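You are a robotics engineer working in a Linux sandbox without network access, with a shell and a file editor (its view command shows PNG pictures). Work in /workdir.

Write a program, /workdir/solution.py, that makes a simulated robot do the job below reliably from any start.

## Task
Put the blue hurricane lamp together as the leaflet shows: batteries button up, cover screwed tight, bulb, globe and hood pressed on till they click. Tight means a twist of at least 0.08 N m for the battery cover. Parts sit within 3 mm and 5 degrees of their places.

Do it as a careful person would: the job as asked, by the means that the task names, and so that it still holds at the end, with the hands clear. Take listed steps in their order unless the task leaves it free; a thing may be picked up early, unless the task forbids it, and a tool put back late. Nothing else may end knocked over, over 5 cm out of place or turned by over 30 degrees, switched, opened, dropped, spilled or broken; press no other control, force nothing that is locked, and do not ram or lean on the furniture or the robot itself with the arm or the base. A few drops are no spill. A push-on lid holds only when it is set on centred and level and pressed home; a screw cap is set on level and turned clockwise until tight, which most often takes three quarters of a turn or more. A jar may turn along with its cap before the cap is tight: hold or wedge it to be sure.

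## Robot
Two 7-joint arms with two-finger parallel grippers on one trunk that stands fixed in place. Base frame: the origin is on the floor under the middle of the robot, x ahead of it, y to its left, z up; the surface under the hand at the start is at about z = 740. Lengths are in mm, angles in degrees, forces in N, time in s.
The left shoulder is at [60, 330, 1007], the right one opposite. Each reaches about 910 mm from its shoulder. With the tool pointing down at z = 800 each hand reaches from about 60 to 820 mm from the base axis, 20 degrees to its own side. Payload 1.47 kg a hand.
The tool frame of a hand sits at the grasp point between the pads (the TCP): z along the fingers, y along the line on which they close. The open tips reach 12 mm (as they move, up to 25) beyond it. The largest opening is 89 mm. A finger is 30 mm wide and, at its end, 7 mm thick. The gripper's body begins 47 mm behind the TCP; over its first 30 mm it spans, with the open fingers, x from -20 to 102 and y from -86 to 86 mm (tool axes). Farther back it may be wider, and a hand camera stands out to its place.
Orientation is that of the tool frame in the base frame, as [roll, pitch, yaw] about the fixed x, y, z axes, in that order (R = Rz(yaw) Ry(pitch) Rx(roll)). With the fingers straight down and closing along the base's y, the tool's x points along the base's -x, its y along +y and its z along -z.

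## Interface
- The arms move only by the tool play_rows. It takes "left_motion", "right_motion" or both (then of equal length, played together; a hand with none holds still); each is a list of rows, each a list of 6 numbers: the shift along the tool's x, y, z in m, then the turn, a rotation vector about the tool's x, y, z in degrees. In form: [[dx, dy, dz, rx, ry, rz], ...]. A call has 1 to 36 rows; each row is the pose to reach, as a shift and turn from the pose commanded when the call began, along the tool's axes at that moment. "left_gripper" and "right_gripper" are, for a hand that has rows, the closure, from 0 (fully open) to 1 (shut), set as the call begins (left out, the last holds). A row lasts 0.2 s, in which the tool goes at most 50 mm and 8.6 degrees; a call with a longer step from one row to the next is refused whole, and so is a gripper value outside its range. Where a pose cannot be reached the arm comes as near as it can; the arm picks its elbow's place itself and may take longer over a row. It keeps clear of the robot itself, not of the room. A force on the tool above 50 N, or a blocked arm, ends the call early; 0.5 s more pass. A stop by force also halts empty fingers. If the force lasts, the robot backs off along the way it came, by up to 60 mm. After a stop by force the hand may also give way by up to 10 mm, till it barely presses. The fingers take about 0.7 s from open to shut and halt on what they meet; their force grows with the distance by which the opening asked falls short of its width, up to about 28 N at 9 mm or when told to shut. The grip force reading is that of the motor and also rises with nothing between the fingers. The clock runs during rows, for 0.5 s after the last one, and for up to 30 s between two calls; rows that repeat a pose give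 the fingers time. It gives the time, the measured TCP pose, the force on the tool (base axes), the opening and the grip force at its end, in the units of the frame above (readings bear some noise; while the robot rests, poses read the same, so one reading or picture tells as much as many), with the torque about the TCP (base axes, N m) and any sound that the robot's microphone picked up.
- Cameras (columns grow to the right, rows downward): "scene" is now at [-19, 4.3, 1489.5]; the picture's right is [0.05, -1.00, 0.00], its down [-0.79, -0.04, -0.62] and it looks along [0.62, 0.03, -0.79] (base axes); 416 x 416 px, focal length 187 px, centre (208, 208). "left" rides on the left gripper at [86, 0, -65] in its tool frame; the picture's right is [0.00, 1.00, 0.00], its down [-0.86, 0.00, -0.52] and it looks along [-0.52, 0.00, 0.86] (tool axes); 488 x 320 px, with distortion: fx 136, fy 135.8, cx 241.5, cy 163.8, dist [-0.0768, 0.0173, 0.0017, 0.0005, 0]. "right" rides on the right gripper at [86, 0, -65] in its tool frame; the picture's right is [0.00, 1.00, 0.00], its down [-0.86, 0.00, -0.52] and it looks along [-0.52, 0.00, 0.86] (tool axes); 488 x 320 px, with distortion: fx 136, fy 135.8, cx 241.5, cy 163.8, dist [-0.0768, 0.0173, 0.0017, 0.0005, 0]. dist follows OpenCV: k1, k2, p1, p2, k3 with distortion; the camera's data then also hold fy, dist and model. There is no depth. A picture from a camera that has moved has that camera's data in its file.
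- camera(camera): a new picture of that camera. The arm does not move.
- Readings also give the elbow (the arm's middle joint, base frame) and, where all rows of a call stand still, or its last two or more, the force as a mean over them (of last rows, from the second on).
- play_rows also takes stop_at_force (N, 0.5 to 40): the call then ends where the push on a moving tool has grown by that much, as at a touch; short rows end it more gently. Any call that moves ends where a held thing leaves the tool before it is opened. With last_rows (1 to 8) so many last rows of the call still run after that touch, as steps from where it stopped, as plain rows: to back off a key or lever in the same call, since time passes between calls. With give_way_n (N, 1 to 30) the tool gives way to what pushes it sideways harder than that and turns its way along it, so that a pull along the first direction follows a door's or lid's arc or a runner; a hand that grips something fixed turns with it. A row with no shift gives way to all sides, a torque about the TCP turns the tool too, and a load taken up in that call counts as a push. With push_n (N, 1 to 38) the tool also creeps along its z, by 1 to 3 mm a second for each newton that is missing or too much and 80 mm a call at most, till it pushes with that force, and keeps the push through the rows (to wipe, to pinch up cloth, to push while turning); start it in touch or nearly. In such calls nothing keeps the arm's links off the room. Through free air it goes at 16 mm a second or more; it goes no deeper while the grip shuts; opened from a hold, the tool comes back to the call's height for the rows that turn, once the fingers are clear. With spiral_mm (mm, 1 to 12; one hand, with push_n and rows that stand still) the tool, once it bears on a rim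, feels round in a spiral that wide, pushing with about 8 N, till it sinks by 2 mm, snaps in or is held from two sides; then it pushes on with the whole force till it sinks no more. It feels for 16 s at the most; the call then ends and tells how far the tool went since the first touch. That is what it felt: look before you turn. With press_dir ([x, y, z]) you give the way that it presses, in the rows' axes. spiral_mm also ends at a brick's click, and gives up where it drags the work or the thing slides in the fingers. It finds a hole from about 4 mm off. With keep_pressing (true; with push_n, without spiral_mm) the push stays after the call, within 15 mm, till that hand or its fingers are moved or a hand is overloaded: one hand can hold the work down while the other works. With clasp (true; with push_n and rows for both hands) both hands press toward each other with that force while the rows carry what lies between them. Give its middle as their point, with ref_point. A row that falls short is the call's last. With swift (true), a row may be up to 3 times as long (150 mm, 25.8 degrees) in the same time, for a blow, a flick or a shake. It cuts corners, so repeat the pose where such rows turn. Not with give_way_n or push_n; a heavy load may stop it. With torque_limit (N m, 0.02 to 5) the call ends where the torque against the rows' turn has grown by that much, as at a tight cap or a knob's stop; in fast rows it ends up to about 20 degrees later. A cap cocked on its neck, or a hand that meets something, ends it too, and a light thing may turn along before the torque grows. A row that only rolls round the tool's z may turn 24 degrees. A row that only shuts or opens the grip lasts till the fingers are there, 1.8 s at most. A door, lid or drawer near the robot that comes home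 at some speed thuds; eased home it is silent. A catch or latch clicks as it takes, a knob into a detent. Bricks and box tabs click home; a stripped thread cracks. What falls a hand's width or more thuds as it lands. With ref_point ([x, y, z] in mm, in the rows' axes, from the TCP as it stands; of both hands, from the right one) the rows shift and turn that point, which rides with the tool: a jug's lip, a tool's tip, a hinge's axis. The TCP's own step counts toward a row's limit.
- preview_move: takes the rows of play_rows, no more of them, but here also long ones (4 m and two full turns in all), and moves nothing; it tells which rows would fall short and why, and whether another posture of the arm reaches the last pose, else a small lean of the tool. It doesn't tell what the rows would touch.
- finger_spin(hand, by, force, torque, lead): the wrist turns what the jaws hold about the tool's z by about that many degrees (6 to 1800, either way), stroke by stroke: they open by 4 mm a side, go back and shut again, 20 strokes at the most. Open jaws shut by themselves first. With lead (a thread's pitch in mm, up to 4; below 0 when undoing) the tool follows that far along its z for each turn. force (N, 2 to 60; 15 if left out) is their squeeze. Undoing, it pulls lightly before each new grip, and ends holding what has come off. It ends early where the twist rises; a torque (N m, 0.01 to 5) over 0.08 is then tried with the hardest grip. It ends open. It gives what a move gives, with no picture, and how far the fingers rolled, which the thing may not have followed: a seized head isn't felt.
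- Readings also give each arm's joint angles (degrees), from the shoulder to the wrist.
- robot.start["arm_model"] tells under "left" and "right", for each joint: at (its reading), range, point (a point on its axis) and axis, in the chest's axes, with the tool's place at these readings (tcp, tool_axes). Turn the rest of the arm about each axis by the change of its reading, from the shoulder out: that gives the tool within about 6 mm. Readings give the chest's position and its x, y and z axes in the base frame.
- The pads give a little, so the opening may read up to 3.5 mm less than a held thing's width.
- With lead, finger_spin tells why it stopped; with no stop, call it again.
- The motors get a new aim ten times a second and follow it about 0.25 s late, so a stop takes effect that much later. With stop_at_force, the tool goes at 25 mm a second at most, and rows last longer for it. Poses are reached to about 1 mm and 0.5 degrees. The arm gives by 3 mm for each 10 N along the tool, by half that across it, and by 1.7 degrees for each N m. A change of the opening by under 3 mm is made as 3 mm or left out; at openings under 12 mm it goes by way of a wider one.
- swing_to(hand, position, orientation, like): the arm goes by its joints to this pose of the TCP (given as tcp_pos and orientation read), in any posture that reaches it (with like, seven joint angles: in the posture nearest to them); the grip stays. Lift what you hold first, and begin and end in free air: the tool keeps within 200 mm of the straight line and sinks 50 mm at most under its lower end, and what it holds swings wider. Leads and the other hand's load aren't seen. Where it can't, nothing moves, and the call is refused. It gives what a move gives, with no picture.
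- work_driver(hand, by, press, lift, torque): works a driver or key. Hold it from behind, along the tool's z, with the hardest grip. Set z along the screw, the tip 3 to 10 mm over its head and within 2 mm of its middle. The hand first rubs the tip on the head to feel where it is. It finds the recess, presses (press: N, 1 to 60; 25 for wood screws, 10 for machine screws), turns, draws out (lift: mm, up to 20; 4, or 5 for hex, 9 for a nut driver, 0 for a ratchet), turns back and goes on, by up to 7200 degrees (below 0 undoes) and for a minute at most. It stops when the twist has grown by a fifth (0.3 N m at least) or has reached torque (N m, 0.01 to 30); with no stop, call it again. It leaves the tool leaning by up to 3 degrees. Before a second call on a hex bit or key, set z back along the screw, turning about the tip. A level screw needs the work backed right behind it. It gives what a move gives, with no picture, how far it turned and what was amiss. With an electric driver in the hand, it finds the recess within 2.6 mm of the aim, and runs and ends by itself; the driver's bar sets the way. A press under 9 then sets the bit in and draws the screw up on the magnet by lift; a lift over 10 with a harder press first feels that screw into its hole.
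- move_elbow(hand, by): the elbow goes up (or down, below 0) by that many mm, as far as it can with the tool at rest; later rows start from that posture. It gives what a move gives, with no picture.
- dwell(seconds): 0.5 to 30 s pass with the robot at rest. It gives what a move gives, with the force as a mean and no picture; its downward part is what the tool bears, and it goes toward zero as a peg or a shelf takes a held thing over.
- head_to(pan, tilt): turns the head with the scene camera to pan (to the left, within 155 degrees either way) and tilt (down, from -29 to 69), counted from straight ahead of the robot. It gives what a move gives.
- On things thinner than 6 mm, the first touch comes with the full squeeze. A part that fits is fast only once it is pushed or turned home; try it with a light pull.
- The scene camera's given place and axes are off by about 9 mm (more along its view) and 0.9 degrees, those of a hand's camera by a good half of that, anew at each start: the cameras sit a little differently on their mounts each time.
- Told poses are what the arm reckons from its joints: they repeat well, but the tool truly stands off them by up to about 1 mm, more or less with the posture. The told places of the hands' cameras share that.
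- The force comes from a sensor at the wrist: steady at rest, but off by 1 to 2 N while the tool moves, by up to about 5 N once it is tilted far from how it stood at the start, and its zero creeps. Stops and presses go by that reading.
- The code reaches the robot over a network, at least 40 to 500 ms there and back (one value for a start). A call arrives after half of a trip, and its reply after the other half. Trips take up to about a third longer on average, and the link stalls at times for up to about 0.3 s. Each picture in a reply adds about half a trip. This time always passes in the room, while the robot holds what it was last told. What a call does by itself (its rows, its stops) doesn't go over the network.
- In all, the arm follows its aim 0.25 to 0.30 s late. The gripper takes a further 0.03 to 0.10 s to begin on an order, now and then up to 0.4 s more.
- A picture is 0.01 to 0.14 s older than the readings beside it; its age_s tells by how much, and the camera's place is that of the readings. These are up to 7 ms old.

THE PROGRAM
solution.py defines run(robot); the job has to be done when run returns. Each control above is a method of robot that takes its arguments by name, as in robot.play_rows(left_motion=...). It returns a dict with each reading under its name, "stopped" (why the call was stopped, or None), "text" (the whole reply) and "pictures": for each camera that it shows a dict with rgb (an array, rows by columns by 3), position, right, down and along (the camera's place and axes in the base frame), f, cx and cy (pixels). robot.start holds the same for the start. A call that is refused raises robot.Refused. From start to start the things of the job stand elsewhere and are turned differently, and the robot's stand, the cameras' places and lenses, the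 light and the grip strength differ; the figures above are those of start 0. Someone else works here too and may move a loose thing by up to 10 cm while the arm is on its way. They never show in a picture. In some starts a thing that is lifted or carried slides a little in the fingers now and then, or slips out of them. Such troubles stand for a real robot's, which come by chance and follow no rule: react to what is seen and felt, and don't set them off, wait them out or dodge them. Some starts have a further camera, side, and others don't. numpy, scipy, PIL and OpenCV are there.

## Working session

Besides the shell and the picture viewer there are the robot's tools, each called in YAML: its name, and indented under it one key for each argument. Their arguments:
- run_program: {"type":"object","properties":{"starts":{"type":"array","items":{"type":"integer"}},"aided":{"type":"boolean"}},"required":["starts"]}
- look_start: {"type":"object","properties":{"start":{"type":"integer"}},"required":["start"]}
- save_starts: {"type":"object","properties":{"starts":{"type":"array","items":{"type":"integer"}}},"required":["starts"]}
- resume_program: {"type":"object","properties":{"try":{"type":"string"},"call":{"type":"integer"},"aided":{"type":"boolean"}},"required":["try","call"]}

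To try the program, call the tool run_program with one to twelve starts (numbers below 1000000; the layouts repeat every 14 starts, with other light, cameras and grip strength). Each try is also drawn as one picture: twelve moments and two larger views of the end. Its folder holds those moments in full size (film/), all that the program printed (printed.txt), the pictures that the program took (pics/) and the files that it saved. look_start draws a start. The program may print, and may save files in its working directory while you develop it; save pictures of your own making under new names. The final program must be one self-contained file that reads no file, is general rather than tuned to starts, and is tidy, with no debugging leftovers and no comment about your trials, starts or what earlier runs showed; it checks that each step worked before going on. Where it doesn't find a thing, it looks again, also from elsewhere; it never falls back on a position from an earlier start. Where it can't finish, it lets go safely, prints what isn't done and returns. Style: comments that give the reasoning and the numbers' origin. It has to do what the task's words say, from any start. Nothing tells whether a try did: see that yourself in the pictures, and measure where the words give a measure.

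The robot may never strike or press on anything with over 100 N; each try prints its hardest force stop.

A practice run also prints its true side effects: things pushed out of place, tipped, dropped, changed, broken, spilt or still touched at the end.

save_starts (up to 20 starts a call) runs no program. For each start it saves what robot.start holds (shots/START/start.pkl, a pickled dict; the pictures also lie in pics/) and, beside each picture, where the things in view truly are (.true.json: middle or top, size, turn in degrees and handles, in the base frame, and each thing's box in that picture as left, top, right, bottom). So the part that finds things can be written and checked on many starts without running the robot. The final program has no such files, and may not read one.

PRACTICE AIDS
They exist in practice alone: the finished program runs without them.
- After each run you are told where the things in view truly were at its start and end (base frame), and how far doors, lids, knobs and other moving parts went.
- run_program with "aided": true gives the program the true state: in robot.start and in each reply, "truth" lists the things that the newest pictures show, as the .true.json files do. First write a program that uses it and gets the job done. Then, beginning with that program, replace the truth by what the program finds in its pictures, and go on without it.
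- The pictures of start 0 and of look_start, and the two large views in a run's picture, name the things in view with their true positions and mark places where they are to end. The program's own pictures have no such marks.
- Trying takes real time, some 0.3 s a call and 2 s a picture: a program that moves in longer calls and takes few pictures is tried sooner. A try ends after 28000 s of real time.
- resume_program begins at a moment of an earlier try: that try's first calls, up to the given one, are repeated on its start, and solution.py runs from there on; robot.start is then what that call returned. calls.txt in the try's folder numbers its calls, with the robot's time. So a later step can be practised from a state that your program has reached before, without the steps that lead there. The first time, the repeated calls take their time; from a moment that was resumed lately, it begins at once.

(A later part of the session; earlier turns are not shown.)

```bash
cd /workdir && wc -l src/*.py && cat src/p6_job.py
```

```text
  251 src/p1_model.py
  245 src/p2_vision.py
  163 src/p3_search.py
  192 src/p4_arm.py
  106 src/p5_plan.py
  437 src/p6_job.py
 1394 total


# ------------------------------------------------------------------------------ the job

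# Nothing on the table is taller than the leaflet (265 mm), so this is safe before any look.
UNSEEN = np.full(CELLS.shape[:2], TABLE + 270)
# Distant pictures leave a mount 2 to 3 mm off along the view; each close one may trim it.
MOUNT_TRIM = np.array([1.5, 1.5, 1.5, 0.03, 0.03, 0.03])
# Where each hand looks from: x, y from the middle of the work toward its side, and twist.
VANTAGES = [(540, 230, 90), (610, 80, 0), (510, 0, -80), (560, 160, -130)]
# Where to try next after missing a hole, in mm across and along the jaws: a lattice as fine as
# the holes' play. It reaches farther across, where a part can slide and a picture tells least.
# The first place comes again after its six neighbours, in case it was the hole after all.
HOPS = sorted(((2.2 * (i + j / 2), 1.9 * j) for i in range(-3, 4) for j in (-1, 0, 1)),
              key=lambda hop: np.hypot(hop[0] / 1.3, hop[1]) or 2.5)
# The middle of where both hands reach the table, pointing down or leaning.
BOTH_REACH = (500, 20)
# A step takes one errand, or two to three by way of stopovers; the rest allow for setbacks.
ERRANDS_PER_STEP = 8


class Job:
    """What is known of the table, and the steps that remain. The lamp's shape grows with
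    each part put on it, so later pictures check the earlier steps as well."""

    def __init__(self, robot):
        self.arms = [Arm(robot, "left"), Arm(robot, "right")]
        self.to_do = list(LEAFLET)
        self.wells = [pose(well, spin(UP * bearing(well))) for well in WELLS]
        self.lamp, self.loose = Part(BASE, np.eye(4)), []
        self.relief, self.table = UNSEEN, None
        self.calibrated = self.surveyed = False
        self.errands = self.setbacks = 0

    @property
    def parts(self):
        return [self.lamp, *self.loose]

    def terrain(self, without=None):
        relief = self.relief
        if without in self.loose and self.setbacks > 2:
            # What seems to lie right by the part may be a mere shadow, and the fingers feel
            # their way down in any case.
            near = np.linalg.norm(CELLS - without.middle[:2], axis=-1) < 60
            relief = np.where(near & (relief <= TABLE + 20), TABLE, relief)
        return Terrain(relief, [part for part in self.parts if part is not without])

    def travel(self, arm, goal, terrain=None):
        points = body(arm.grip) if arm.grip else hand_points(round(float(arm.read("width"))))
        arm.follow(arm.route(arm.tool, goal, terrain or self.terrain(), points))

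    def go_home(self, arm):
        self.travel(arm, arm.home)
        arm.reset_posture()

    # ---- finding things

    def tour(self, arm, lap):
        """Pictures of the table from above; each further lap takes them from elsewhere."""
        views, terrain, points = [], Terrain(UNSEEN, []), hand_points(FULL_OPENING)
        for x, y, twist in VANTAGES:
            place = np.array([x - 70 * lap, 90 + y * arm.side, 1060])
            camera = bearing(place - arm.shoulder) + twist * arm.side * (-1) ** lap
            # The camera looks 31 degrees off the fingers; the tilt takes back some of that.
            goal = above(facing(place, camera, spin(UP * camera) @ [0, -10, 0]), terrain, points)
            way = arm.route(arm.tool, goal, terrain, points)
            if arm.can_follow(way):
                arm.follow(way)
                views.append(arm.look())
        self.go_home(arm)
        return views

    def calibrate(self, views):
        """Finds how the cameras sit on their mounts from the three large blue parts, which
        must come out at the same places on the table in all pictures."""
        mounts, marks = [arm.mount for arm in self.arms], []
        for mount in mounts:
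            mount[:] = 0
        for shape in (BASE, COVER, HOOD):
            likely = guesses(views, shape, marks, slack=5)
            marks += [part for part in likely if apart(part, marks)][:1]
        fit(views, marks, reaches=(10, 8, 8, 6, 6, 4, 4, 3), mounts=mounts)
        for view in views:
            view.mask_hand()

    def survey(self):
        """Finds the lamp, the loose parts and what else is on the table."""
        wanted = Counter([self.lamp.shape] + [step.shape for step in self.to_do])
        views = []
        # A part agrees by about 0.8, less where it glints or lies against something. So the
        # more pictures there are, the less it has to stand out.
        for lap, margin in enumerate((0.08, 0.05, 0.02)):
            for arm in self.arms:
                views += self.tour(arm, lap)
            if not self.calibrated:
                self.calibrate(views)
            table, found = table_top(views), []
            # The large and the colourful first, as they then explain part of the pictures;
            # and twice, since of two parts side by side only one may stand out at first.
            for shape in [self.lamp.shape, COVER, HOOD, BATTERY, GLOBE, BULB] * 2:
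                if count := wanted[shape] - sum(part.shape is shape for part in found):
                    found += find(views, shape, count, found, table,
                                  self.parts if self.calibrated else (), margin)
            if len(found) == wanted.total():
                break
        found.sort(key=lambda part: part.shape is not self.lamp.shape)
        if not found or found[0].shape is not self.lamp.shape:
            raise Setback("the lamp's base is not to be seen")
        fit(views, found, reaches=(3, 2, 2),
            mounts=[] if self.calibrated else [arm.mount for arm in self.arms])
        self.lamp, *self.loose = found
        self.table, self.relief = table, survey_relief(views, table, found)
        self.calibrated = self.surveyed = True

    def check_surroundings(self, view, known):
        """Any part close by and in plain view has to be where it was last seen."""
        for part in self.parts:
            sight = part.middle - view.frame[:3, 3]
            if np.linalg.norm(sight) < 300 and view.shows(part.hull, view.project(part.hull)).all():
                edges = view.edges(part, known)
                if len(edges.points) > 30 and view.scan(edges, SHIFTS[4:-4, 4:-4]).max() < 0.25:
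                    raise Setback(f"the {part.shape.name} is no longer where it was")

    def sight(self, arm, part=None):
        """Corrects the place of a part on the table, and that of the one in the hand, from
        one picture: the camera's own error is then the same for both. Tells whether enough
        of the former was in view."""
        view, load = arm.look(), arm.load if arm.grip else None
        known = [*self.parts, load] if load else self.parts
        if part and len(view.edges(part, known).points) < (30 if load else 10):
            part = None
        targets, play = [target for target in (part, load) if target], {}
        if part:
            nudge(view, part, known, SHIFTS)
        if load:
            axes, freedom = play[load] = in_hand(view, load)
            nudge(view, load, known, SHIFTS / 2 * (freedom[:3] > 1) @ axes.T)
        fit([view], targets, [other for other in known if other not in targets], play=play)
        # Against the room instead of the table, a pale part may show too poorly to go by.
        if load and agreement([view], load, known) > 0.45:
            arm.grip = arm.grip._replace(held=inverse(arm.tool) @ load.frame)
        # From close by, parts and look-alikes alike agree by a tenth less than from above.
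        if part and agreement([view], part, known) < part.shape.mimic - 0.07:
            raise Setback(f"the {part.shape.name} is no longer where it was")
        if part and not load:
            fit([view], [part], known, (4, 3, 2), mounts=[arm.mount], mount_play=MOUNT_TRIM)
        if self.surveyed:
            self.check_surroundings(view, known)
        return part is not None

    # ---- choosing what to do

    def best_first(self, options):
        """By cost; after setbacks with some chance in it, so as not to repeat the same try."""
        chance = np.random.default_rng(self.setbacks).random(len(options)) * self.setbacks
        return [options[k] for k in np.argsort([option.cost for option in options] + chance)][:20]

    def seats(self, step):
        if step.shape is BATTERY:
            return [self.lamp.frame @ well for well in self.wells]
        return turns(shifted(self.lamp.frame, UP * step.seat))

    def deliveries(self, step):
        """Each arm and grip that can put the part on the lamp, with its best ways to do so."""
        terrain = self.terrain(without=self.lamp)
        return [(arm, grip, puts) for arm in self.arms for grip in step.grips
                if (puts := holds(arm, grip, self.seats(step), terrain)[:4])]

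    def direct(self, part, deliveries, terrain):
        return [Errand(pick.cost + put.cost, arm, part, grip, pick, put)
                for arm, grip, puts in deliveries
                for pick in holds(arm, grip, turns(part.frame), terrain)[:4] for put in puts]

    def stopovers(self, step, terrain):
        """Ways for the part to rest on bare table where both arms reach well, each with the
        cost of going on from there. Failing a way on, more upright counts as progress."""
        shape, deliveries, found = step.shape, self.deliveries(step), []
        room = ndimage.distance_transform_edt(self.table & (terrain.levels[0] <= TABLE)) * CELL
        # Round things roll, so they are better kept 200 mm from the table's edges.
        peril = np.maximum(200 - ndimage.distance_transform_edt(self.table) * CELL, 0)
        detour = np.linalg.norm(CELLS - BOTH_REACH, axis=-1)
        merit = np.minimum(room, 90) - 0.4 * detour - 0.6 * peril
        merit[room < np.hypot(shape.radius, shape.height / 2) + 10] = -np.inf
        for _ in range(4):
            place = CELLS.reshape(-1, 2)[merit.argmax()]
            if merit.max() == -np.inf:
                break
            merit[np.linalg.norm(CELLS - place, axis=-1) < 70] = -np.inf
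            for tilt, headings in shape.rests:
                # Nothing is stood on its head, nor the bulb on its pin.
                for heading in headings[::2] if tilt < 180 and (tilt or shape is not BULB) else ():
                    part = Part.resting(shape, place, heading, tilt)
                    errands = self.direct(part, deliveries, terrain)
                    onward = min((errand.cost for errand in errands), default=100 + tilt)
                    found.append((onward + peril[cell_of(place)] / 50, part))
        return found

    def set_downs(self, arm, grip, stopovers, terrain):
        """These end 4 mm over the table, as the fingertips may reach as low as the part."""
        return [hold._replace(cost=hold.cost + onward) for onward, part in stopovers
                for hold in holds(arm, grip, turns(shifted(part.frame, 4 * UP)), terrain)[:1]]

    def indirect(self, part, step, terrain):
        stopovers, found = self.stopovers(step, terrain), []
        for arm, grip in itertools.product(self.arms, step.grips + step.spares):
            if picks := holds(arm, grip, turns(part.frame), terrain)[:2]:
                puts = self.set_downs(arm, grip, stopovers, terrain)
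                puts.sort(key=lambda put: put.cost)
                found += [Errand(pick.cost + put.cost, arm, part, grip, pick, put)
                          for pick in picks for put in puts[:2]]
        return found

    def choose(self, step):
        """What to fetch and how: straight to the lamp if possible, else to a stopover, from
        where the other hand or a better grip takes it on."""
        parts = [(part, self.terrain(without=part))
                 for part in self.loose if part.shape is step.shape]
        if not parts:
            raise Setback(f"the {step.shape.name} is not to be seen")
        whole, deliveries = self.terrain(), self.deliveries(step)
        for straight in (True, False):
            options = [errand for part, terrain in parts
                       for errand in (self.direct(part, deliveries, terrain) if straight
                                      else self.indirect(part, step, terrain))]
            for errand in self.best_first(options):
                if feasible(errand.arm, [(errand.pick.tool, hand_points(errand.grip.opening)),
                                         (errand.put.tool, body(errand.grip))], whole):
                    return errand
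        raise Setback(f"neither hand can take the {step.shape.name} as it lies")

    def first_feasible(self, arm, options):
        terrain = self.terrain()
        return next((hold for hold in self.best_first(options)
                     if feasible(arm, [(hold.tool, body(arm.grip))], terrain)), None)

    # ---- handling

    def pick_up(self, errand):
        _, arm, part, grip, pick, _ = errand
        in_part, terrain = inverse(part.frame) @ pick.tool, self.terrain()
        arm.set_opening(grip.opening)
        hover = above(pick.tool, terrain, hand_points(grip.opening))
        self.travel(arm, hover)
        self.sight(arm, part)
        goal = part.frame @ in_part
        arm.follow([shifted(goal, UP * (hover[2, 3] - goal[2, 3]))])
        # The fingers pass the part on both sides: any touch on the way down is a surprise.
        if arm.feel(goal) and arm.tool[2, 3] > goal[2, 3] + 2.5:
            raise Setback(f"the fingers met something on the way down to the {part.shape.name}")
        arm.set_opening(0)
        if abs(arm.read("width") - grip.width) > 4:
            arm.set_opening(grip.opening)
            raise Setback(f"the {arm.hand} hand has missed the {part.shape.name}")
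        self.loose.remove(part)
        arm.grip = grip._replace(width=round(float(arm.read("width")), 1))
        arm.rise(40)
        self.sight(arm)

    def let_go(self, arm):
        arm.ease()
        part, opening = arm.load, arm.grip.opening
        arm.set_opening(opening)
        return part

    def set_down(self, arm, step):
        """Puts what the hand holds on bare table."""
        terrain = self.terrain()
        put = self.first_feasible(
            arm, self.set_downs(arm, arm.grip, self.stopovers(step, terrain), terrain))
        if put is None:
            raise Setback(f"there is no place to set the {step.shape.name} down")
        self.travel(arm, above(put.tool, terrain, body(arm.grip)))
        self.sight(arm)
        goal = put.frame @ inverse(arm.grip.held)
        arm.follow([shifted(goal, UP * (arm.tool[2, 3] - goal[2, 3]))])
        arm.tare()
        if not arm.feel(shifted(goal, 8 * UP)):
            arm.lower(shifted(goal, -14 * UP))
        if arm.tool[2, 3] > goal[2, 3] + 6:
            raise Setback(f"something is in the way of the {step.shape.name}")
        part = self.let_go(arm)
        self.loose.append(Part.resting(part.shape, part.middle, bearing(put.frame[:3, 2]),
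                                       lean(put.frame[:3, 2])))

    # ---- putting on

    def gap(self, arm, step):
        """How far the part in the hand still is above its seat."""
        return arm.load.frame[2, 3] - TABLE - step.seat

    def land(self, arm, step, seat):
        """Lines the part up over its seat (a frame in the lamp's) and lowers it to a touch."""
        def tool(height):
            home = self.lamp.frame @ seat @ inverse(arm.grip.held)
            return shifted(home, UP * (height - step.seat))

        terrain = self.terrain()
        hover = tool(step.rim + 60)
        # If the part hides the lamp, the camera gets to see past it once the hand draws back.
        for back in (0, 70):
            place = shifted(hover, -back * unit(hover[:3, 0] * (1, 1, 0)))
            self.travel(arm, above(place, terrain, body(arm.grip)), terrain)
            if self.sight(arm, self.lamp):
                break
        arm.follow([tool(arm.load.frame[2, 3] - TABLE)])
        if not arm.feel(tool(step.rim + 12)):
            # From this near, the picture is good to half a millimetre.
            self.sight(arm, self.lamp)
            arm.follow([tool(step.rim + 8)])
        arm.tare()
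        arm.lower(tool(step.seat - 12))

    def slide_in(self, arm, step):
        """A battery or the bulb's pin sinks freely into its hole from about 1.5 mm off. From the
        rim it hops from place to place, since sliding would drag the base along or swivel the
        bulb in the fingers. A battery keeps within the 5 mm to its neighbours."""
        landed, depth = arm.tool, step.rim - step.seat
        jaws = unit(landed[:3, 1] * (1, 1, 0))
        hops, highest = HOPS[:11] if step.shape is BATTERY else HOPS[:], self.gap(arm, step)
        # Rims lie 11 mm or more over the seats, a latch holds a part 2 mm over it. Between the
        # two lies the mark for being in; the rim as it was felt is a second one.
        while (gap := self.gap(arm, step)) > max(7, highest - 0.7 * depth):
            if not hops or gap > depth + 10:
                return False
            highest, lift = max(highest, gap), max(depth - gap, 0) + 9
            across, along = hops.pop(0)
            lifted = shifted(arm.tool, UP * lift)
            aside = shifted(landed, across * np.cross(jaws, UP) + along * jaws)
            aside[2, 3] = lifted[2, 3]
            arm.follow([lifted, aside])
            arm.lower(shifted(aside, -UP * (gap + lift + 12)))
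        # The wells' floor is 7 mm over the table: a battery that gets lower has missed the base.
        return step.shape is not BATTERY or gap > -4

    def screw_on(self, arm, step):
        """The thread has a pitch of 4 mm and takes two turns, so the cover lands 8 mm high
        and a twist that rises much sooner means it is cocked. The twist asked is nearly twice
        the 0.08 N m required, and half of what would turn the loaded base on the table."""
        if self.gap(arm, step) > 18:
            return False
        arm.ease(to=2)
        reply = arm.call("finger_spin", hand=arm.hand, by=1080, force=30, torque=0.15, lead=4)
        rolled = abs(reply["fingers rolled"])
        if "twist" in (reply["stopped"] or "") and rolled > 450:
            return True
        # Undoing ends by itself, with the cover in the fingers, once that is off the thread.
        arm.call("finger_spin", hand=arm.hand, by=-1440, force=30, lead=-4)
        arm.play([arm.tool], **{f"{arm.hand}_gripper": 1})
        return False

    def press_on(self, arm, step):
        """The latches take about 16 N. From 25 N on, a part begins to slide in the fingers, so
        more than that is kept for after setbacks."""
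        gap, depth = self.gap(arm, step), step.rim - step.seat
        if gap > depth + 10 or step.shape is BULB and not self.slide_in(arm, step):
            return False
        # The seats of globe and hood have too little play for hops. A light spiral takes them
        # off the rim, where a firm push would tip them in the fingers; so none follows unless
        # the part has sunk. Within the seat a spiral would only drag the lamp about.
        if step.shape is not BULB and gap > depth / 2 + 1:
            arm.press(4, spiral_mm=5)
            if not depth / 2 < gap - self.gap(arm, step) < depth + 5:
                return False
        clicks = arm.clicks
        arm.press(min(24 + 2 * self.setbacks, 30))
        arm.ease()
        return arm.clicks > clicks or arm.holds_fast()

    def put_on(self, arm, step, frame):
        seat = inverse(self.lamp.frame) @ frame
        fasten = {BATTERY: self.slide_in, COVER: self.screw_on}.get(step.shape, self.press_on)
        # What fails three times probably sits askew in the fingers, and needs a fresh grip.
        for _ in range(3):
            self.land(arm, step, seat)
            if fasten(arm, step):
                break
            print(f"The {step.shape.name} has not gone home.")
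        else:
            raise Setback(f"the {step.shape.name} won't go home")
        self.let_go(arm)
        self.lamp.shape = self.lamp.shape.joined(step.shape, seat[:3, 3])
        self.wells = [well for well in self.wells if np.linalg.norm(well[:3, 3] - seat[:3, 3]) > 5]
        self.to_do.pop(0)
        self.errands = self.setbacks = 0

    def advance(self):
        """One errand toward the next step of the leaflet."""
        step = self.to_do[0]
        self.errands += 1
        if not self.surveyed:
            self.survey()
        errand = self.choose(step)
        arm = errand.arm
        self.pick_up(errand)
        # The way on is chosen anew, for the part as it truly sits in the hand. Only the step's
        # own grips keep the fingers clear of the lamp.
        put = None
        if any(grip is errand.grip for grip in step.grips):
            put = self.first_feasible(
                arm, holds(arm, arm.grip, self.seats(step), self.terrain(without=self.lamp)))
        if put:
            self.put_on(arm, step, put.frame)
        else:
            self.set_down(arm, step)
        self.go_home(arm)

    def recover(self):
        """After a setback: hands empty and out of the way, and nothing taken as known."""
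        self.setbacks += 1
        self.surveyed = False
        for arm in self.arms:
            for _ in range(2):
                with contextlib.suppress(Setback, arm.robot.Refused):
                    if arm.grip:
                        self.set_down(arm, self.to_do[0])
            with contextlib.suppress(Setback, arm.robot.Refused):
                if arm.grip:
                    arm.feel(shifted(arm.tool, UP * (TABLE - arm.load.hull[:, 2].min())))
                    arm.set_opening(arm.grip.opening)
                self.go_home(arm)
                arm.set_opening(FULL_OPENING)


def run(robot):
    job = Job(robot)
    for arm in job.arms:
        arm.reset_posture()
    while job.to_do and job.errands < ERRANDS_PER_STEP:
        try:
            job.advance()
        except (Setback, robot.Refused) as trouble:
            print(f"Setback: {trouble}.")
            job.recover()
    if job.to_do:
        print("Not done:", ", ".join(step.shape.name for step in job.to_do))
    else:
        print("The lamp is put together.")
```

```bash
cd /workdir && cat src/p4_arm.py && sed -n 1,251p src/p1_model.py
```

```text
# ------------------------------------------------------------------------------ the arms

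DOWN = np.diag([1.0, -1.0, -1.0])
GIVE = 0.6  # mm per N by which a blocked tool lags behind its aim, at the least


class Setback(Exception):
    """A step went otherwise than planned: look again and retry."""


def facing(place, camera, tilt=(0, 0, 0)):
    """A tool pose with the fingers down and the camera at this bearing, then tilted."""
    return pose(place, spin(tilt) @ spin(UP * camera) @ DOWN)


def between(start, end, step, turn):
    """Poses along the straight way from start to end, at most step mm and turn degrees apart."""
    shift, rotation = end[:3, 3] - start[:3, 3], rotvec(end[:3, :3] @ start[:3, :3].T)
    count = int(max(np.linalg.norm(shift) / step, np.linalg.norm(rotation) / turn)) + 1
    return [pose(start[:3, 3] + share * shift, spin(share * rotation) @ start[:3, :3])
            for share in np.arange(1, count + 1) / count]


class Arm:
    """One arm. Moves are reckoned from the measured pose, so no error builds up."""

    def __init__(self, robot, hand):
        self.robot, self.hand, self.readings = robot, hand, dict(robot.start)
        self.side = 1 if hand == "left" else -1
        self.shoulder = np.array([60, 330 * self.side, 1007])
        # High up on its own side of the work, which lies a little left of the robot's middle.
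        self.home = facing([380, 75 + 405 * self.side, 1090], -90 * self.side)
        self.mount = np.zeros(6)
        self.grip = None
        self.clicks = 0
        self.unloaded = 0.0

    def read(self, name):
        return np.array(self.readings[f"{self.hand}_{name}"], float)

    @property
    def tool(self):
        turn = Rotation.from_euler("xyz", self.read("orientation"), degrees=True)
        return pose(self.read("tcp_pos"), turn.as_matrix())

    @property
    def load(self):
        return Part(self.grip.shape, self.tool @ self.grip.held)

    def call(self, control, **arguments):
        reply = getattr(self.robot, control)(**arguments)
        self.readings.update(reply)
        self.clicks += "snap" in str(reply.get("heard"))
        return reply

    def look(self):
        picture = self.call("camera", camera=self.hand)["pictures"][self.hand]
        return View(picture, self.tool, float(self.read("width")), self.mount)

    # ---- reach

    def wrist(self, tool):
        """From the shoulder to where the last joint's axis passes the one before it."""
        return tool[:3, 3] - 247 * tool[:3, 2] - self.shoulder

    def attitude(self, tool):
        """The tool's tilt from straight down (a rotation vector) and its twist, which is 0
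        with the camera facing away from the shoulder, in the middle of the last joint's range."""
        tilt = unit(np.cross(-UP, tool[:3, 2])) * lean(-tool[:3, 2])
        return tilt, wrap(bearing(spin(-tilt) @ tool[:3, 0]) - bearing(self.wrist(tool)))

    def strain(self, tool):
        """A cost that grows toward the limits of the arm, inf beyond them. By the arm's model
        the sixth joint lies 76 mm off the tool's axis and at most 649 mm from the shoulder."""
        wrist, slope = self.wrist(tool), lean(-tool[:3, 2])
        stretch = np.hypot(wrist @ tool[:3, 2], np.linalg.norm(np.cross(wrist, tool[:3, 2])) - 76)
        if stretch > 640 or slope > 65:
            return np.inf
        twist = abs(self.attitude(tool)[1])
        return ((stretch - 450) / 150) ** 4 + (twist / 120) ** 4 + (slope / 50) ** 2 \
            if twist < 155 else np.inf

    def route(self, start, goal, terrain, body):
        """The corners of a way to the goal, high enough for the body (points in the tool
        frame). Tilt and twist change evenly, so the wrist never winds through its limit."""
        (tilt0, twist0), (tilt1, twist1) = self.attitude(start), self.attitude(goal)
        way = []
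        count = int(abs(twist1 - twist0) / 45 + np.linalg.norm(goal[:3, 3] - start[:3, 3]) / 200)
        for share in np.linspace(0, 1, count + 2):
            place = start[:3, 3] + share * (goal[:3, 3] - start[:3, 3])
            tilt = tilt0 + share * (tilt1 - tilt0)
            outward = bearing(self.wrist(facing(place, 0, tilt)))
            way.append(facing(place, outward + twist0 + share * (twist1 - twist0), tilt))
        lifts = [(terrain.lift(carry(tool, body)), tool[2, 3])
                 for a, b in zip(way, way[1:]) for tool in [a, *between(a, b, 20, 8)]]
        floor = max([height + lift for lift, height in lifts if lift > 0], default=0)
        return [shifted(tool, UP * max(floor - tool[2, 3], 0)) for tool in way] + [goal]

    def rows(self, poses):
        steps = inverse(self.tool) @ np.array(poses)
        rows = np.c_[steps[:, :3, 3] / 1000, rotvec(steps[:, :3, :3])]
        return {f"{self.hand}_motion": rows.tolist()}

    def can_follow(self, corners):
        try:
            return "every row is in reach" in self.robot.preview_move(**self.rows(corners))["text"]
        except self.robot.Refused:
            return False

    # ---- moves

    def play(self, poses, **options):
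        """Plays the poses as rows; tells why they were stopped, if they were."""
        reply = self.call("play_rows", **self.rows(poses), **options)
        if self.grip and self.read("width") < self.grip.width - 5:
            name, self.grip = self.grip.shape.name, None
            raise Setback(f"the {name} has slipped out of the {self.hand} hand")
        return reply["stopped"]

    def follow(self, corners):
        """Through free air, in steps well under a row's limits of 50 mm and 8.6 degrees."""
        legs = zip([self.tool, *corners], corners)
        poses = [tool for start, end in legs for tool in between(start, end, 35, 7)]
        for first in range(0, len(poses), 30):
            stretch = poses[first:first + 30]
            stopped = self.play(between(self.tool, stretch[0], 40, 8) + stretch[1:] + stretch[-1:])
            if stopped or np.linalg.norm(self.tool[:3, 3] - stretch[-1][:3, 3]) > 12:
                raise Setback(f"the {self.hand} arm fell short ({stopped or 'out of reach'})")

    def feel(self, goal, step=5, force=5):
        """Moves toward the goal no farther than to a touch; tells whether there was one."""
        poses = between(self.tool, goal, step, 4)
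        return any(self.play(poses[first:first + 30], stop_at_force=force)
                   for first in range(0, len(poses), 30))

    def lower(self, goal):
        """Feels down to the goal till the load rests on something; a graze stops it only once."""
        for _ in range(4):
            height = self.tool[2, 3]
            if not self.feel(goal, step=2, force=4) or height - self.tool[2, 3] < 0.6:
                break

    def press(self, force, **options):
        """From a touch, presses straight down with this force."""
        self.play([self.tool] * 12, push_n=force, press_dir=(-self.tool[2, :3]).tolist(), **options)

    def rise(self, height):
        self.play(between(self.tool, shifted(self.tool, UP * height), 15, 7))

    def push(self):
        """The upward force on the tool at rest, counted from the last tare."""
        self.play([self.tool] * 2)
        return self.read("mean force")[2] - self.unloaded

    def tare(self):
        """Just before a touch: the sensor's zero drifts, and it shifts with the tool's tilt."""
        self.unloaded += self.push()

    def ease(self, to=0):
        """Takes the push or pull off the work, or the hand would spring as it opens. Up to
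        1.5 N of what is felt is merely the weight of a part that now rests on something."""
        for _ in range(4):
            excess = self.push() - to
            if -1.5 < excess < 2.5:
                break
            self.rise(GIVE * np.clip(excess, -30, 30))

    def holds_fast(self):
        """A light pull: a loose part comes along, a latched one holds the hand back. The mark
        is over the 3 N of a part that merely jams, and under the weight of the lamp."""
        for _ in range(4):
            self.rise(3)
            if self.push() < -4.5:
                return True
        return False

    def set_opening(self, width):
        self.grip = None
        self.play([self.tool], **{f"{self.hand}_gripper": 1 - width / FULL_OPENING})

    def reset_posture(self):
        """At home, brings the elbow back up: long rows leave it wherever they happen to."""
        angles = Rotation.from_matrix(self.home[:3, :3]).as_euler("xyz", degrees=True)
        for raised in (0, 20, 40):
            try:
                return self.call("swing_to", hand=self.hand, orientation=angles.tolist(),
                                 position=(self.home[:3, 3] + UP * raised).tolist(),
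                                 like=[0, 0, 0, 110, 0, 70, -90])
            except self.robot.Refused:
                continue
"""Puts the blue hurricane lamp together: three batteries, cover, bulb, globe and hood.

All parts are round, so each is modelled by its profile and found by its outline in the hand
cameras' pictures. A survey from above finds the parts and maps what else is on the table. Each
step of the leaflet is then an errand: choose hand and grip, look again from close by, pick the
part up, line it up with the lamp in one picture, lower it by feel, fasten it and check that it
is home. Whatever goes otherwise is a Setback: the hands are emptied and the table surveyed anew.

Lengths are in mm, angles in degrees, forces in N. Poses are 4 x 4 matrices in the base frame.
"""

import contextlib
import functools
import itertools
from collections import Counter, namedtuple

import cv2
import numpy as np
from scipy import ndimage
from scipy.spatial.transform import Rotation

# ------------------------------------------------------------------------------ poses

TABLE = 740.0  # the height of the table's top, as the task gives it
UP = np.array([0.0, 0.0, 1.0])


def unit(v):
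    v = np.asarray(v, float)
    return v / np.maximum(np.linalg.norm(v, axis=-1, keepdims=True), 1e-12)


def spin(degrees):
    """The rotation matrix of a rotation vector."""
    return Rotation.from_rotvec(np.array(degrees, float), degrees=True).as_matrix()


def rotvec(matrix):
    return Rotation.from_matrix(matrix).as_rotvec(degrees=True)


def pose(position, rotation=np.eye(3)):
    result = np.eye(4)
    result[:3, :3], result[:3, 3] = rotation, position
    return result


def inverse(frame):
    return pose(-frame[:3, :3].T @ frame[:3, 3], frame[:3, :3].T)


def carry(frame, points):
    return np.asarray(points, float) @ frame[:3, :3].T + frame[:3, 3]


def shifted(frame, by):
    """The frame moved along the base's axes."""
    return pose(frame[:3, 3] + by, frame[:3, :3])


def bearing(v):
    return np.degrees(np.arctan2(v[1], v[0]))


def wrap(degrees):
    return (degrees + 180) % 360 - 180


def lean(axis):
    """How far a direction is from straight up, in degrees."""
    return np.degrees(np.arccos(np.clip(axis[2], -1, 1)))


# ------------------------------------------------------------------------------ the parts

WOOD, BLUE, DARK, BLACK, YELLOW, PALE, UNKNOWN = range(7)


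class Shape:
    """A body made of turned pieces. A piece is the (x, y) of its axis and a profile of
    (radius, height, material from here to the next point), from the foot up. Holes are
    (x, y, radius, height) in flat faces; rests are (tilt, headings to try) on a table.
    mimic is how well other things can agree with its outline in pictures from above."""

    def __init__(self, name, colour, rests, pieces, holes=(), mimic=0.38):
        self.name, self.colour, self.rests = name, colour, rests
        self.holes, self.mimic = holes, mimic
        self.pieces = [(at, np.array(profile, float)) for at, profile in pieces]
        self.cones = np.array([(*at, *a[:2], *b[:2], a[2]) for at, profile in self.pieces
                               for a, b in zip(profile, profile[1:])])
        self.radius = self.cones[:, 2].max()
        self.height = self.cones[:, 3].max()
        ring = np.exp(2j * np.pi * np.arange(16) / 16)
        self.hull = np.array([(x + r * q.real, y + r * q.imag, z)
                              for x, y, r, z in self.cones[:, :4] for q in ring])

    def joined(self, other, at):
        """This shape with another one standing on it, foot at the given place."""
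        added = [(at[:2], profile + (0, at[2], 0)) for _, profile in other.pieces]
        return Shape(self.name, self.colour, self.rests, self.pieces + added, self.holes)

    def cast(self, eye, rays):
        """Range to, and material of, the first surface along each ray (inf for a miss)."""
        x, y, r0, z0, r1, z1, material = self.cones.T
        x, y = eye[0] - x, eye[1] - y
        dx, dy, dz = rays.T[..., None]
        flat = z0 == z1
        slope = (r1 - r0) / np.where(flat, 1, z1 - z0)
        r_eye = r0 + slope * (eye[2] - z0)
        a = dx * dx + dy * dy - (slope * dz) ** 2
        b = x * dx + y * dy - r_eye * slope * dz
        with np.errstate(invalid="ignore", divide="ignore"):
            t = (z0 - eye[2]) / dz
            r = np.hypot(x + t * dx, y + t * dy)
            hit = flat & (t > 0) & ((r - r0) * (r - r1) <= 0)
            for hx, hy, hr, hz in self.holes:
                hit &= (z0 != hz) | (np.hypot(eye[0] - hx + t * dx, eye[1] - hy + t * dy) > hr)
            first = np.where(hit, t, np.inf)
            root = np.sqrt(b * b - a * (x * x + y * y - r_eye * r_eye))
            for t in ((-b - root) / a, (-b + root) / a):
                z = eye[2] + t * dz
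                hit = ~flat & (t > 0) & (t < first) & ((z - z0) * (z - z1) <= 0)
                first = np.where(hit, t, first)
        return first.min(1), material[first.argmin(1)].astype(int)

    def outline(self, eye, step):
        """Points and tangents of the contours and changes of material seen from the eye."""
        found = []
        for (x, y), profile in self.pieces:
            r, z, material = profile.T
            dr, dz = np.diff(r), np.diff(z)
            toward = np.arctan2(eye[1] - y, eye[0] - x)
            # Stretch k faces the eye at an angle where across[k] cos(angle - toward) > along[k].
            across = dz * np.hypot(eye[0] - x, eye[1] - y)
            along = dr * (eye[2] - z[:-1]) + dz * r[:-1]
            for k in range(len(r)):
                angle = np.linspace(0, 2 * np.pi, int(2 * np.pi * r[k] / step), endpoint=False)
                if 0 < k < len(r) - 1:
                    below, above = (across[j] * np.cos(angle - toward) > along[j]
                                    for j in (k - 1, k))
                    angle = angle[(below != above) | below & (material[k] != material[k - 1])]
                c, s, o = np.cos(angle), np.sin(angle), 0 * angle
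                found.append([x + r[k] * c, y + r[k] * s, z[k] + o, -s, c, o])
                if k < len(r) - 1 and abs(along[k]) < abs(across[k]):
                    count = round(np.hypot(dr[k], dz[k]) / step)
                    t = (np.arange(count) + 0.5) / max(count, 1)
                    for side in (-1, 1):
                        angle = toward + side * np.arccos(along[k] / across[k])
                        c, s, o, radius = np.cos(angle), np.sin(angle), 0 * t, r[k] + t * dr[k]
                        found.append([x + radius * c, y + radius * s, z[k] + t * dz[k],
                                      dr[k] * c + o, dr[k] * s + o, dz[k] + o])
        found = np.hstack(found).T
        return found[:, :3], unit(found[:, 3:])


def turned(name, colour, tilts, profile, **more):
    rests = [(tilt, range(0, 360, 15) if tilt % 180 else [0]) for tilt in tilts]
    return Shape(name, colour, rests, [((0, 0), profile)], **more)


# The parts' profiles in mm, measured in calibrated close-up pictures of them.
WELLS = [np.array([21.9 * np.cos(a), 21.9 * np.sin(a), 7.0]) for a in np.radians([0, 120, 240])]
BASE = Shape("base", BLUE, [(0, range(0, 360, 15))],
             [((0, 0), [(0, 0, BLUE), (55, 0, BLUE), (55, 11, BLUE), (48.8, 28, BLUE),
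                        (42.4, 28, DARK), (42.4, 40, DARK), (0, 40, DARK)])]
             + [(well[:2], [(17, 40, BLACK), (17, 7, BLACK), (6.2, 7, PALE), (0, 7, PALE)])
                for well in WELLS],
             holes=[(*well[:2], 17, 40) for well in WELLS])
BATTERY = turned("battery", YELLOW, (0, 90, 180), [
    (0, 0, UNKNOWN), (16.4, 0, YELLOW), (16.4, 40, DARK), (16.4, 57.5, PALE), (15.5, 59.5, PALE),
    (0, 59.5, PALE)])
COVER = turned("cover", BLUE, (0,), [
    (0, 0, BLUE), (47.9, 0, BLUE), (47.1, 39, BLUE), (43, 43, BLUE), (33.8, 43, BLUE),
    (33.8, 50, PALE), (30.5, 50, BLUE), (30.5, 43, BLUE), (15.1, 43, DARK), (15.1, 66, DARK),
    (6.2, 66, BLACK), (6.2, 54, BLACK), (0, 54, BLACK)])
# A stretch of any pale stick looks much like the bulb, and a thick one a little like the globe.
BULB = turned("bulb", PALE, (88, 0), [
    (0, 0, PALE), (5, 0, PALE), (5, 11.5, PALE), (10.6, 11.5, PALE), (10.6, 25, PALE),
    (11.6, 35.5, PALE), (9.1, 45.5, PALE), (3.2, 50, PALE), (0, 51, PALE)], mimic=0.65)
GLOBE = turned("globe", PALE, (90, 0, 180), [
    (26.5, 0, DARK), (29, 0, DARK), (29, 14.4, PALE), (29, 85, PALE), (26.5, 85, PALE),
    (26.5, 0, PALE)], mimic=0.53)
HOOD = turned("hood", BLUE, (0,), [
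    (0, 0, BLUE), (41.8, 0, BLUE), (41.8, 7, BLUE), (35.3, 12, BLUE), (28.3, 16, BLUE),
    (20.5, 20, BLUE), (14.5, 22, DARK), (14.5, 41, DARK), (16.7, 41, DARK), (16.7, 43.5, DARK),
    (8, 47, DARK), (0, 47, DARK)])


class Part:
    """A shape at a pose in the base frame: origin at its foot, z along its axis."""

    def __init__(self, shape, frame):
        self.shape, self.frame = shape, frame

    @classmethod
    def resting(cls, shape, place, heading, tilt):
        """On the table with its middle over the place, leaning toward the heading."""
        rotation = spin(UP * heading) @ spin([0, tilt, 0])
        foot = np.append(place[:2], 0) - rotation[:, 2] * shape.height / 2
        foot[2] = TABLE - (shape.hull @ rotation[2]).min()
        return cls(shape, pose(foot, rotation))

    @property
    def axis(self):
        return self.frame[:3, 2]

    @property
    def middle(self):
        return carry(self.frame, [0, 0, self.shape.height / 2])

    @property
    def hull(self):
        return carry(self.frame, self.shape.hull)

    def cast(self, eye, rays):
        return self.shape.cast(carry(inverse(self.frame), eye), rays @ self.frame[:3, :3])


# ------------------------------------------------------------------------------ the hand

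FULL_OPENING = 88.8


def fingertip(width):
    """How far the tips reach beyond the TCP: they swing on 55 mm links, 12 mm when open."""
    return np.sqrt(55 ** 2 - (35.5 - (FULL_OPENING - width) / 2) ** 2) - 30


def hand_boxes(width):
    """Boxes (low corner, high corner) in the tool frame that hold the hand, the camera last.
    The finger's end is as the task gives it; the rest is measured in pictures of the hand."""
    tip, face = fingertip(width), width / 2
    finger = np.array([[(-15, face, tip - 15), (15, face + 7, tip)],
                       [(-15, face, tip - 45), (15, face + 13, tip - 15)],
                       [(-16, face, tip - 60), (16, face + 22, tip - 38)],
                       [(-17, face, tip - 70), (17, face + 35, tip - 50)],
                       [(-18, 0, -90), (18, face + 43, tip - 64)]])
    body = [[(-36, -50, -160), (36, 50, -47)], [(-45, -45, -290), (45, 45, -160)],
            [(30, -16, -120), (104, 16, -60)]]
    return np.concatenate([finger, np.sort(finger * (1, -1, 1), axis=1), body])


@functools.cache
def hand_points(width):
    """Points on the faces of those boxes, at most 8 mm apart."""
    points = []
    for low, high in hand_boxes(width):
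        axes = [np.linspace(a, b, int((b - a) // 8) + 2) for a, b in zip(low, high)]
        grid = np.stack(np.meshgrid(*axes), -1).reshape(-1, 3)
        points.append(grid[((grid == low) | (grid == high)).any(1)])
    return np.vstack(points)
```

```bash
cd /workdir && cat sm.sh gl.sh lg.sh && cat dev/hooks.py && cat dev/ed.py && cat build.py
```

```text
#!/bin/bash
# summary of a batch: sm.sh 045
for d in runs/$1_start*; do f=$d/log.txt; echo "== ${d#runs/} snaps $(grep -c 'heard: snap' $f) $(grep -o 'heard: [a-z, ]*' $f | grep -v snap | tr '\n' ' ') rolled $(grep -o 'fingers rolled: [0-9.-]*' $f | cut -d' ' -f3| tr '\n' ' ') $(grep FASTEN $f | awk '{ if ($7!="True" || ($2=="battery" && ($4>4||$6>3||$6<-3)) || ($2=="cover" && ($4>11||$4<4)) || ($2!="cover" && $4>5)) printf "%s %s>%s%s|", $2,$4,$6,($7=="True"?"":" FAIL") }')"; done
#!/bin/bash
# gl.sh run part nbefore : lines before the first FASTEN of a part
grep -v "camera\|preview" runs/$1/log.txt | grep -m${4:-1} -B$3 "FASTEN $2" | sed 's/ j \[[^]]*\] el [0-9]*//; s/play_rows //; s/; the commanded pose.*//; s/(.* hand): the force on the tool changed by as much as was asked//; s/ mount .*//; s/TRUEHELD $//' | cut -c1-210
#!/bin/bash
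grep -v "^#.*play_rows\|swing_to\|preview\|^#.*camera\|^    " runs/$1/log.txt | cut -c1-${2:-170}
# ---- dev logging
import time, traceback, pickle, builtins
np.set_printoptions(precision=1,suppress=True,linewidth=220)
LOG=[]; STATE=dict(n=0,truth=[],pics=0,clock=0)
def log(*a):
    LOG.append(' '.join(map(str,a)))
    with open('log.txt','a') as f: f.write(LOG[-1]+'\n')
def print(*a): log('PRINT',*a); builtins.print(f"[{STATE['n']}]",*a)
_call=Arm.call
def call(self,control,**k):
    t0=time.time()
    try: r=_call(self,control,**k)
    except self.robot.Refused as e: log('REFUSED',control,e); raise
    STATE['n']+=1; STATE['clock']=r.get('clock',STATE['clock'])
    if r.get('truth') and control=='camera': STATE['truth']=r['truth']
    extra=[l for l in r['text'].split('\n') if not l.startswith(('clock','left_','right_','chest','head','left joints','right joints'))] if control!='camera' else ''
    o={a:(b if not a.endswith('motion') else len(b)) for a,b in k.items() if a not in('hand','like','position','orientation','press_dir','camera')}
    log(f"#{STATE['n']} {STATE['clock']} {self.hand[0]} {control} {list(o.values())} at {self.tool[:3,3]} F {self.read('contact_force')} w {self.read('width')} j {self.read('joint angles').round().astype(int)} el {self.read('elbow')[2]:.0f}",extra or '')
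    return r
Arm.call=call
_cf=Arm.can_follow
def can_follow(self,c):
    try: t=self.robot.preview_move(**self.rows(c))['text']
    except self.robot.Refused as e: t='REFUSED '+str(e)
    STATE['n']+=1
    log('  preview',self.hand,len(c),t[:200]); return 'every row is in reach' in t
Arm.can_follow=can_follow
def _draw(v,parts,others,name):
    im=cv2.resize((255*(v.colour.clip(0,255)/255.)**.75).astype(np.uint8)[:,:,::-1],None,fx=2,fy=2,interpolation=cv2.INTER_CUBIC)
    for p in parts:
        for q in (v.edges(p,[*parts,*others]).pixels+.5)*2-.5: cv2.circle(im,(int(q[0]*8),int(q[1]*8)),4,(0,0,255),-1,cv2.LINE_AA,3)
    cv2.imwrite(name,im)
_look=Arm.look
def look(self):
    v=_look(self); STATE['view']=v; v.n=STATE['n']; return v
Arm.look=look
def _tr(p):
    c=[t for t in STATE['truth'] if p.shape.name in t['name'] and 'holder' not in t['name'] and (p.shape.name!='battery' or 'yellow' in t['name'])]
    if not c: return ''
    m=carry(p.frame,[0,0,20]) if p.shape.name=='base' else p.middle
    t=min(c,key=lambda t:np.linalg.norm(np.array(t['centre'])-m)); return f"err {m-t['centre']} at {[round(c) for c in t['centre']]} y{t['yaw']:.0f} tilt {t['tilt']}/{lean(p.axis):.0f}"
def _th(arm):
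    p=arm.load; c=[t for t in STATE['truth'] if p.shape.name in t['name'] and 'holder' not in t['name'] and (p.shape.name!='battery' or 'yellow' in t['name'])]
    if not c: return ''
    t=min(c,key=lambda t:np.linalg.norm(np.array(t['centre'])-p.middle)); return carry(inverse(arm.tool),t['centre'])
_sight=Job.sight
def sight(self,arm,part=None):
    f0=part.frame.copy() if part else None; h0=arm.grip.held.copy() if arm.grip else None
    STATE.setdefault('dump',[]).append(dict(n=STATE['n']+1,hand=arm.hand,mount=arm.mount.copy(),width=float(arm.read('width')),tool=arm.tool,held=h0,load=arm.grip and arm.grip.shape.name,part=None if part is None else self.parts.index(part),parts=[(p.shape.name,p.frame.copy()) for p in self.parts],todo=len(self.to_do),wells=[w.copy() for w in self.wells]))
    try: return _sight(self,arm,part)
    finally:
        STATE['dump'][-1]['truth']=STATE['truth']
        v=STATE['view']; ts=[t for t in (part,arm.load if arm.grip else None) if t]; o=[p for p in self.parts if p is not part]
        if part: log(f"  sight {part.shape.name} moved {part.frame[:3,3]-f0[:3,3]} {rotvec(part.frame[:3,:3]@f0[:3,:3].T)[2]:.1f} agree {agreement([v],part,ts+o):.2f}",_tr(part),'mount',arm.mount[:3])
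        if arm.grip: d=arm.grip.held; log(f"  held {arm.grip.shape.name} moved {d[:3,3]-h0[:3,3]} {rotvec(d[:3,:3]@h0[:3,:3].T)} agree {agreement([v],ts[-1],ts+o):.2f}",_tr(ts[-1]),'TRUEHELD',_th(arm))
        _draw(v,ts,o,f"fit_{STATE['n']:03d}.jpg")
Job.sight=sight
_survey=Job.survey
def survey(self):
    t0=time.process_time(); _survey(self)
    log('SURVEY',f'{time.process_time()-t0:.0f}s cpu',[a.mount for a in self.arms])
    for p in self.parts: log('   ',p.shape.name,p.middle,f'tilt {lean(p.axis):.0f} head {bearing(p.axis):.0f}')
    h=self.terrain().levels[0]; f=cv2.applyColorMap(((h-TABLE).clip(0,255)).astype(np.uint8),cv2.COLORMAP_TURBO); f[self.table&(h<=TABLE)]=90
    cv2.imwrite(f"map_{STATE['n']:03d}.png",f[::-1,::-1])
    pickle.dump(dict(relief=self.relief,table=self.table,parts=[(p.shape.name,p.frame) for p in self.parts],mounts=[a.mount for a in self.arms]),open(f"survey_{STATE['n']:03d}.pkl",'wb'))
Job.survey=survey
_choose=Job.choose
def choose(self,step):
    t0=time.process_time(); e=_choose(self,step)
    log(f"CHOOSE {step.shape.name} {e.arm.hand} grip {[g is e.grip for g in step.grips+step.spares].index(True)} cost {e.pick.cost:.1f}+{e.put.cost:.1f} pick {e.pick.tool[:3,3]} tw {e.arm.attitude(e.pick.tool)[1]:.0f} put {e.put.tool[:3,3]} tw {e.arm.attitude(e.put.tool)[1]:.0f} {time.process_time()-t0:.1f}s")
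    return e
Job.choose=choose
for _n in ('slide_in','screw_on','press_on'):
    def _w(f,_n=_n):
        def g(self,arm,step,*a):
            g0=self.gap(arm,step); r=f(self,arm,step,*a); log(f"FASTEN {step.shape.name} gap {g0:.1f} -> {self.gap(arm,step) if arm.grip else 0:.1f} {r}"); return r
        return g
    setattr(Job,_n,_w(getattr(Job,_n)))
_advance=Job.advance
def advance(self):
    pickle.dump(dict(todo=len(self.to_do),wells=self.wells,parts=[(p.shape.name,p.frame) for p in self.parts],pieces=self.lamp.shape.pieces,relief=self.relief,table=self.table,mounts=[a.mount for a in self.arms],flags=(self.calibrated,self.surveyed,self.errands,self.setbacks)),open(f"state_{STATE['n']:03d}.pkl",'wb'))
    _advance(self)
Job.advance=advance
def restore(path):
    s=pickle.load(open(path,'rb')); SH={x.name:x for x in (BASE,BATTERY,COVER,BULB,GLOBE,HOOD)}; _init=Job.__init__
    def init(self,robot):
        _init(self,robot); self.to_do=LEAFLET[-s['todo']:]; self.wells=s['wells']; self.lamp,*self.loose=[Part(SH[n],f) for n,f in s['parts']]
        self.lamp.shape=Shape('base',BLUE,BASE.rests,s['pieces'],BASE.holes); self.relief,self.table=s['relief'],s['table']
        for a,m in zip(self.arms,s['mounts']): a.mount[:]=m
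        self.calibrated,self.surveyed,self.errands,self.setbacks=s['flags']; STATE['n']=int(path.split('_')[-1][:-4])
    Job.__init__=init
_run=run
def run(robot):
    t0=time.time()
    try: _run(robot)
    except Exception: log(traceback.format_exc()); raise
    finally:
        pickle.dump(STATE.get('dump',[]),open('sights.pkl','wb')); builtins.print(f"{STATE['n']} calls, clock {STATE['clock']}, real {time.time()-t0:.0f}s")
def rep(p,a,b):
    p='/workdir/'+p; s=open(p).read(); assert s.count(a)==1,(p,s.count(a),a); open(p,'w').write(s.replace(a,b))
def cut(p,a,z,b):
    p='/workdir/'+p; s=open(p).read(); assert s.count(a)==1,(p,s.count(a),a); i=s.index(a); j=s.index(z,i) if z else len(s); open(p,'w').write(s[:i]+b+s[j:])
P1,P2,P3,P4,P5,P6,H='src/p1_model.py','src/p2_vision.py','src/p3_search.py','src/p4_arm.py','src/p5_plan.py','src/p6_job.py','dev/hooks.py'
import glob, sys
src=''.join(open(f).read() for f in sorted(glob.glob('/workdir/src/p*.py')))
if 'final' not in sys.argv:
    src+='\n\n'+open('/workdir/dev/hooks.py').read()
    for a in sys.argv[1:]: src+='\n'+open(a).read()
open('/workdir/solution.py','w').write(src); compile(src,'solution.py','exec'); print(src.count('\n'),'lines')
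```

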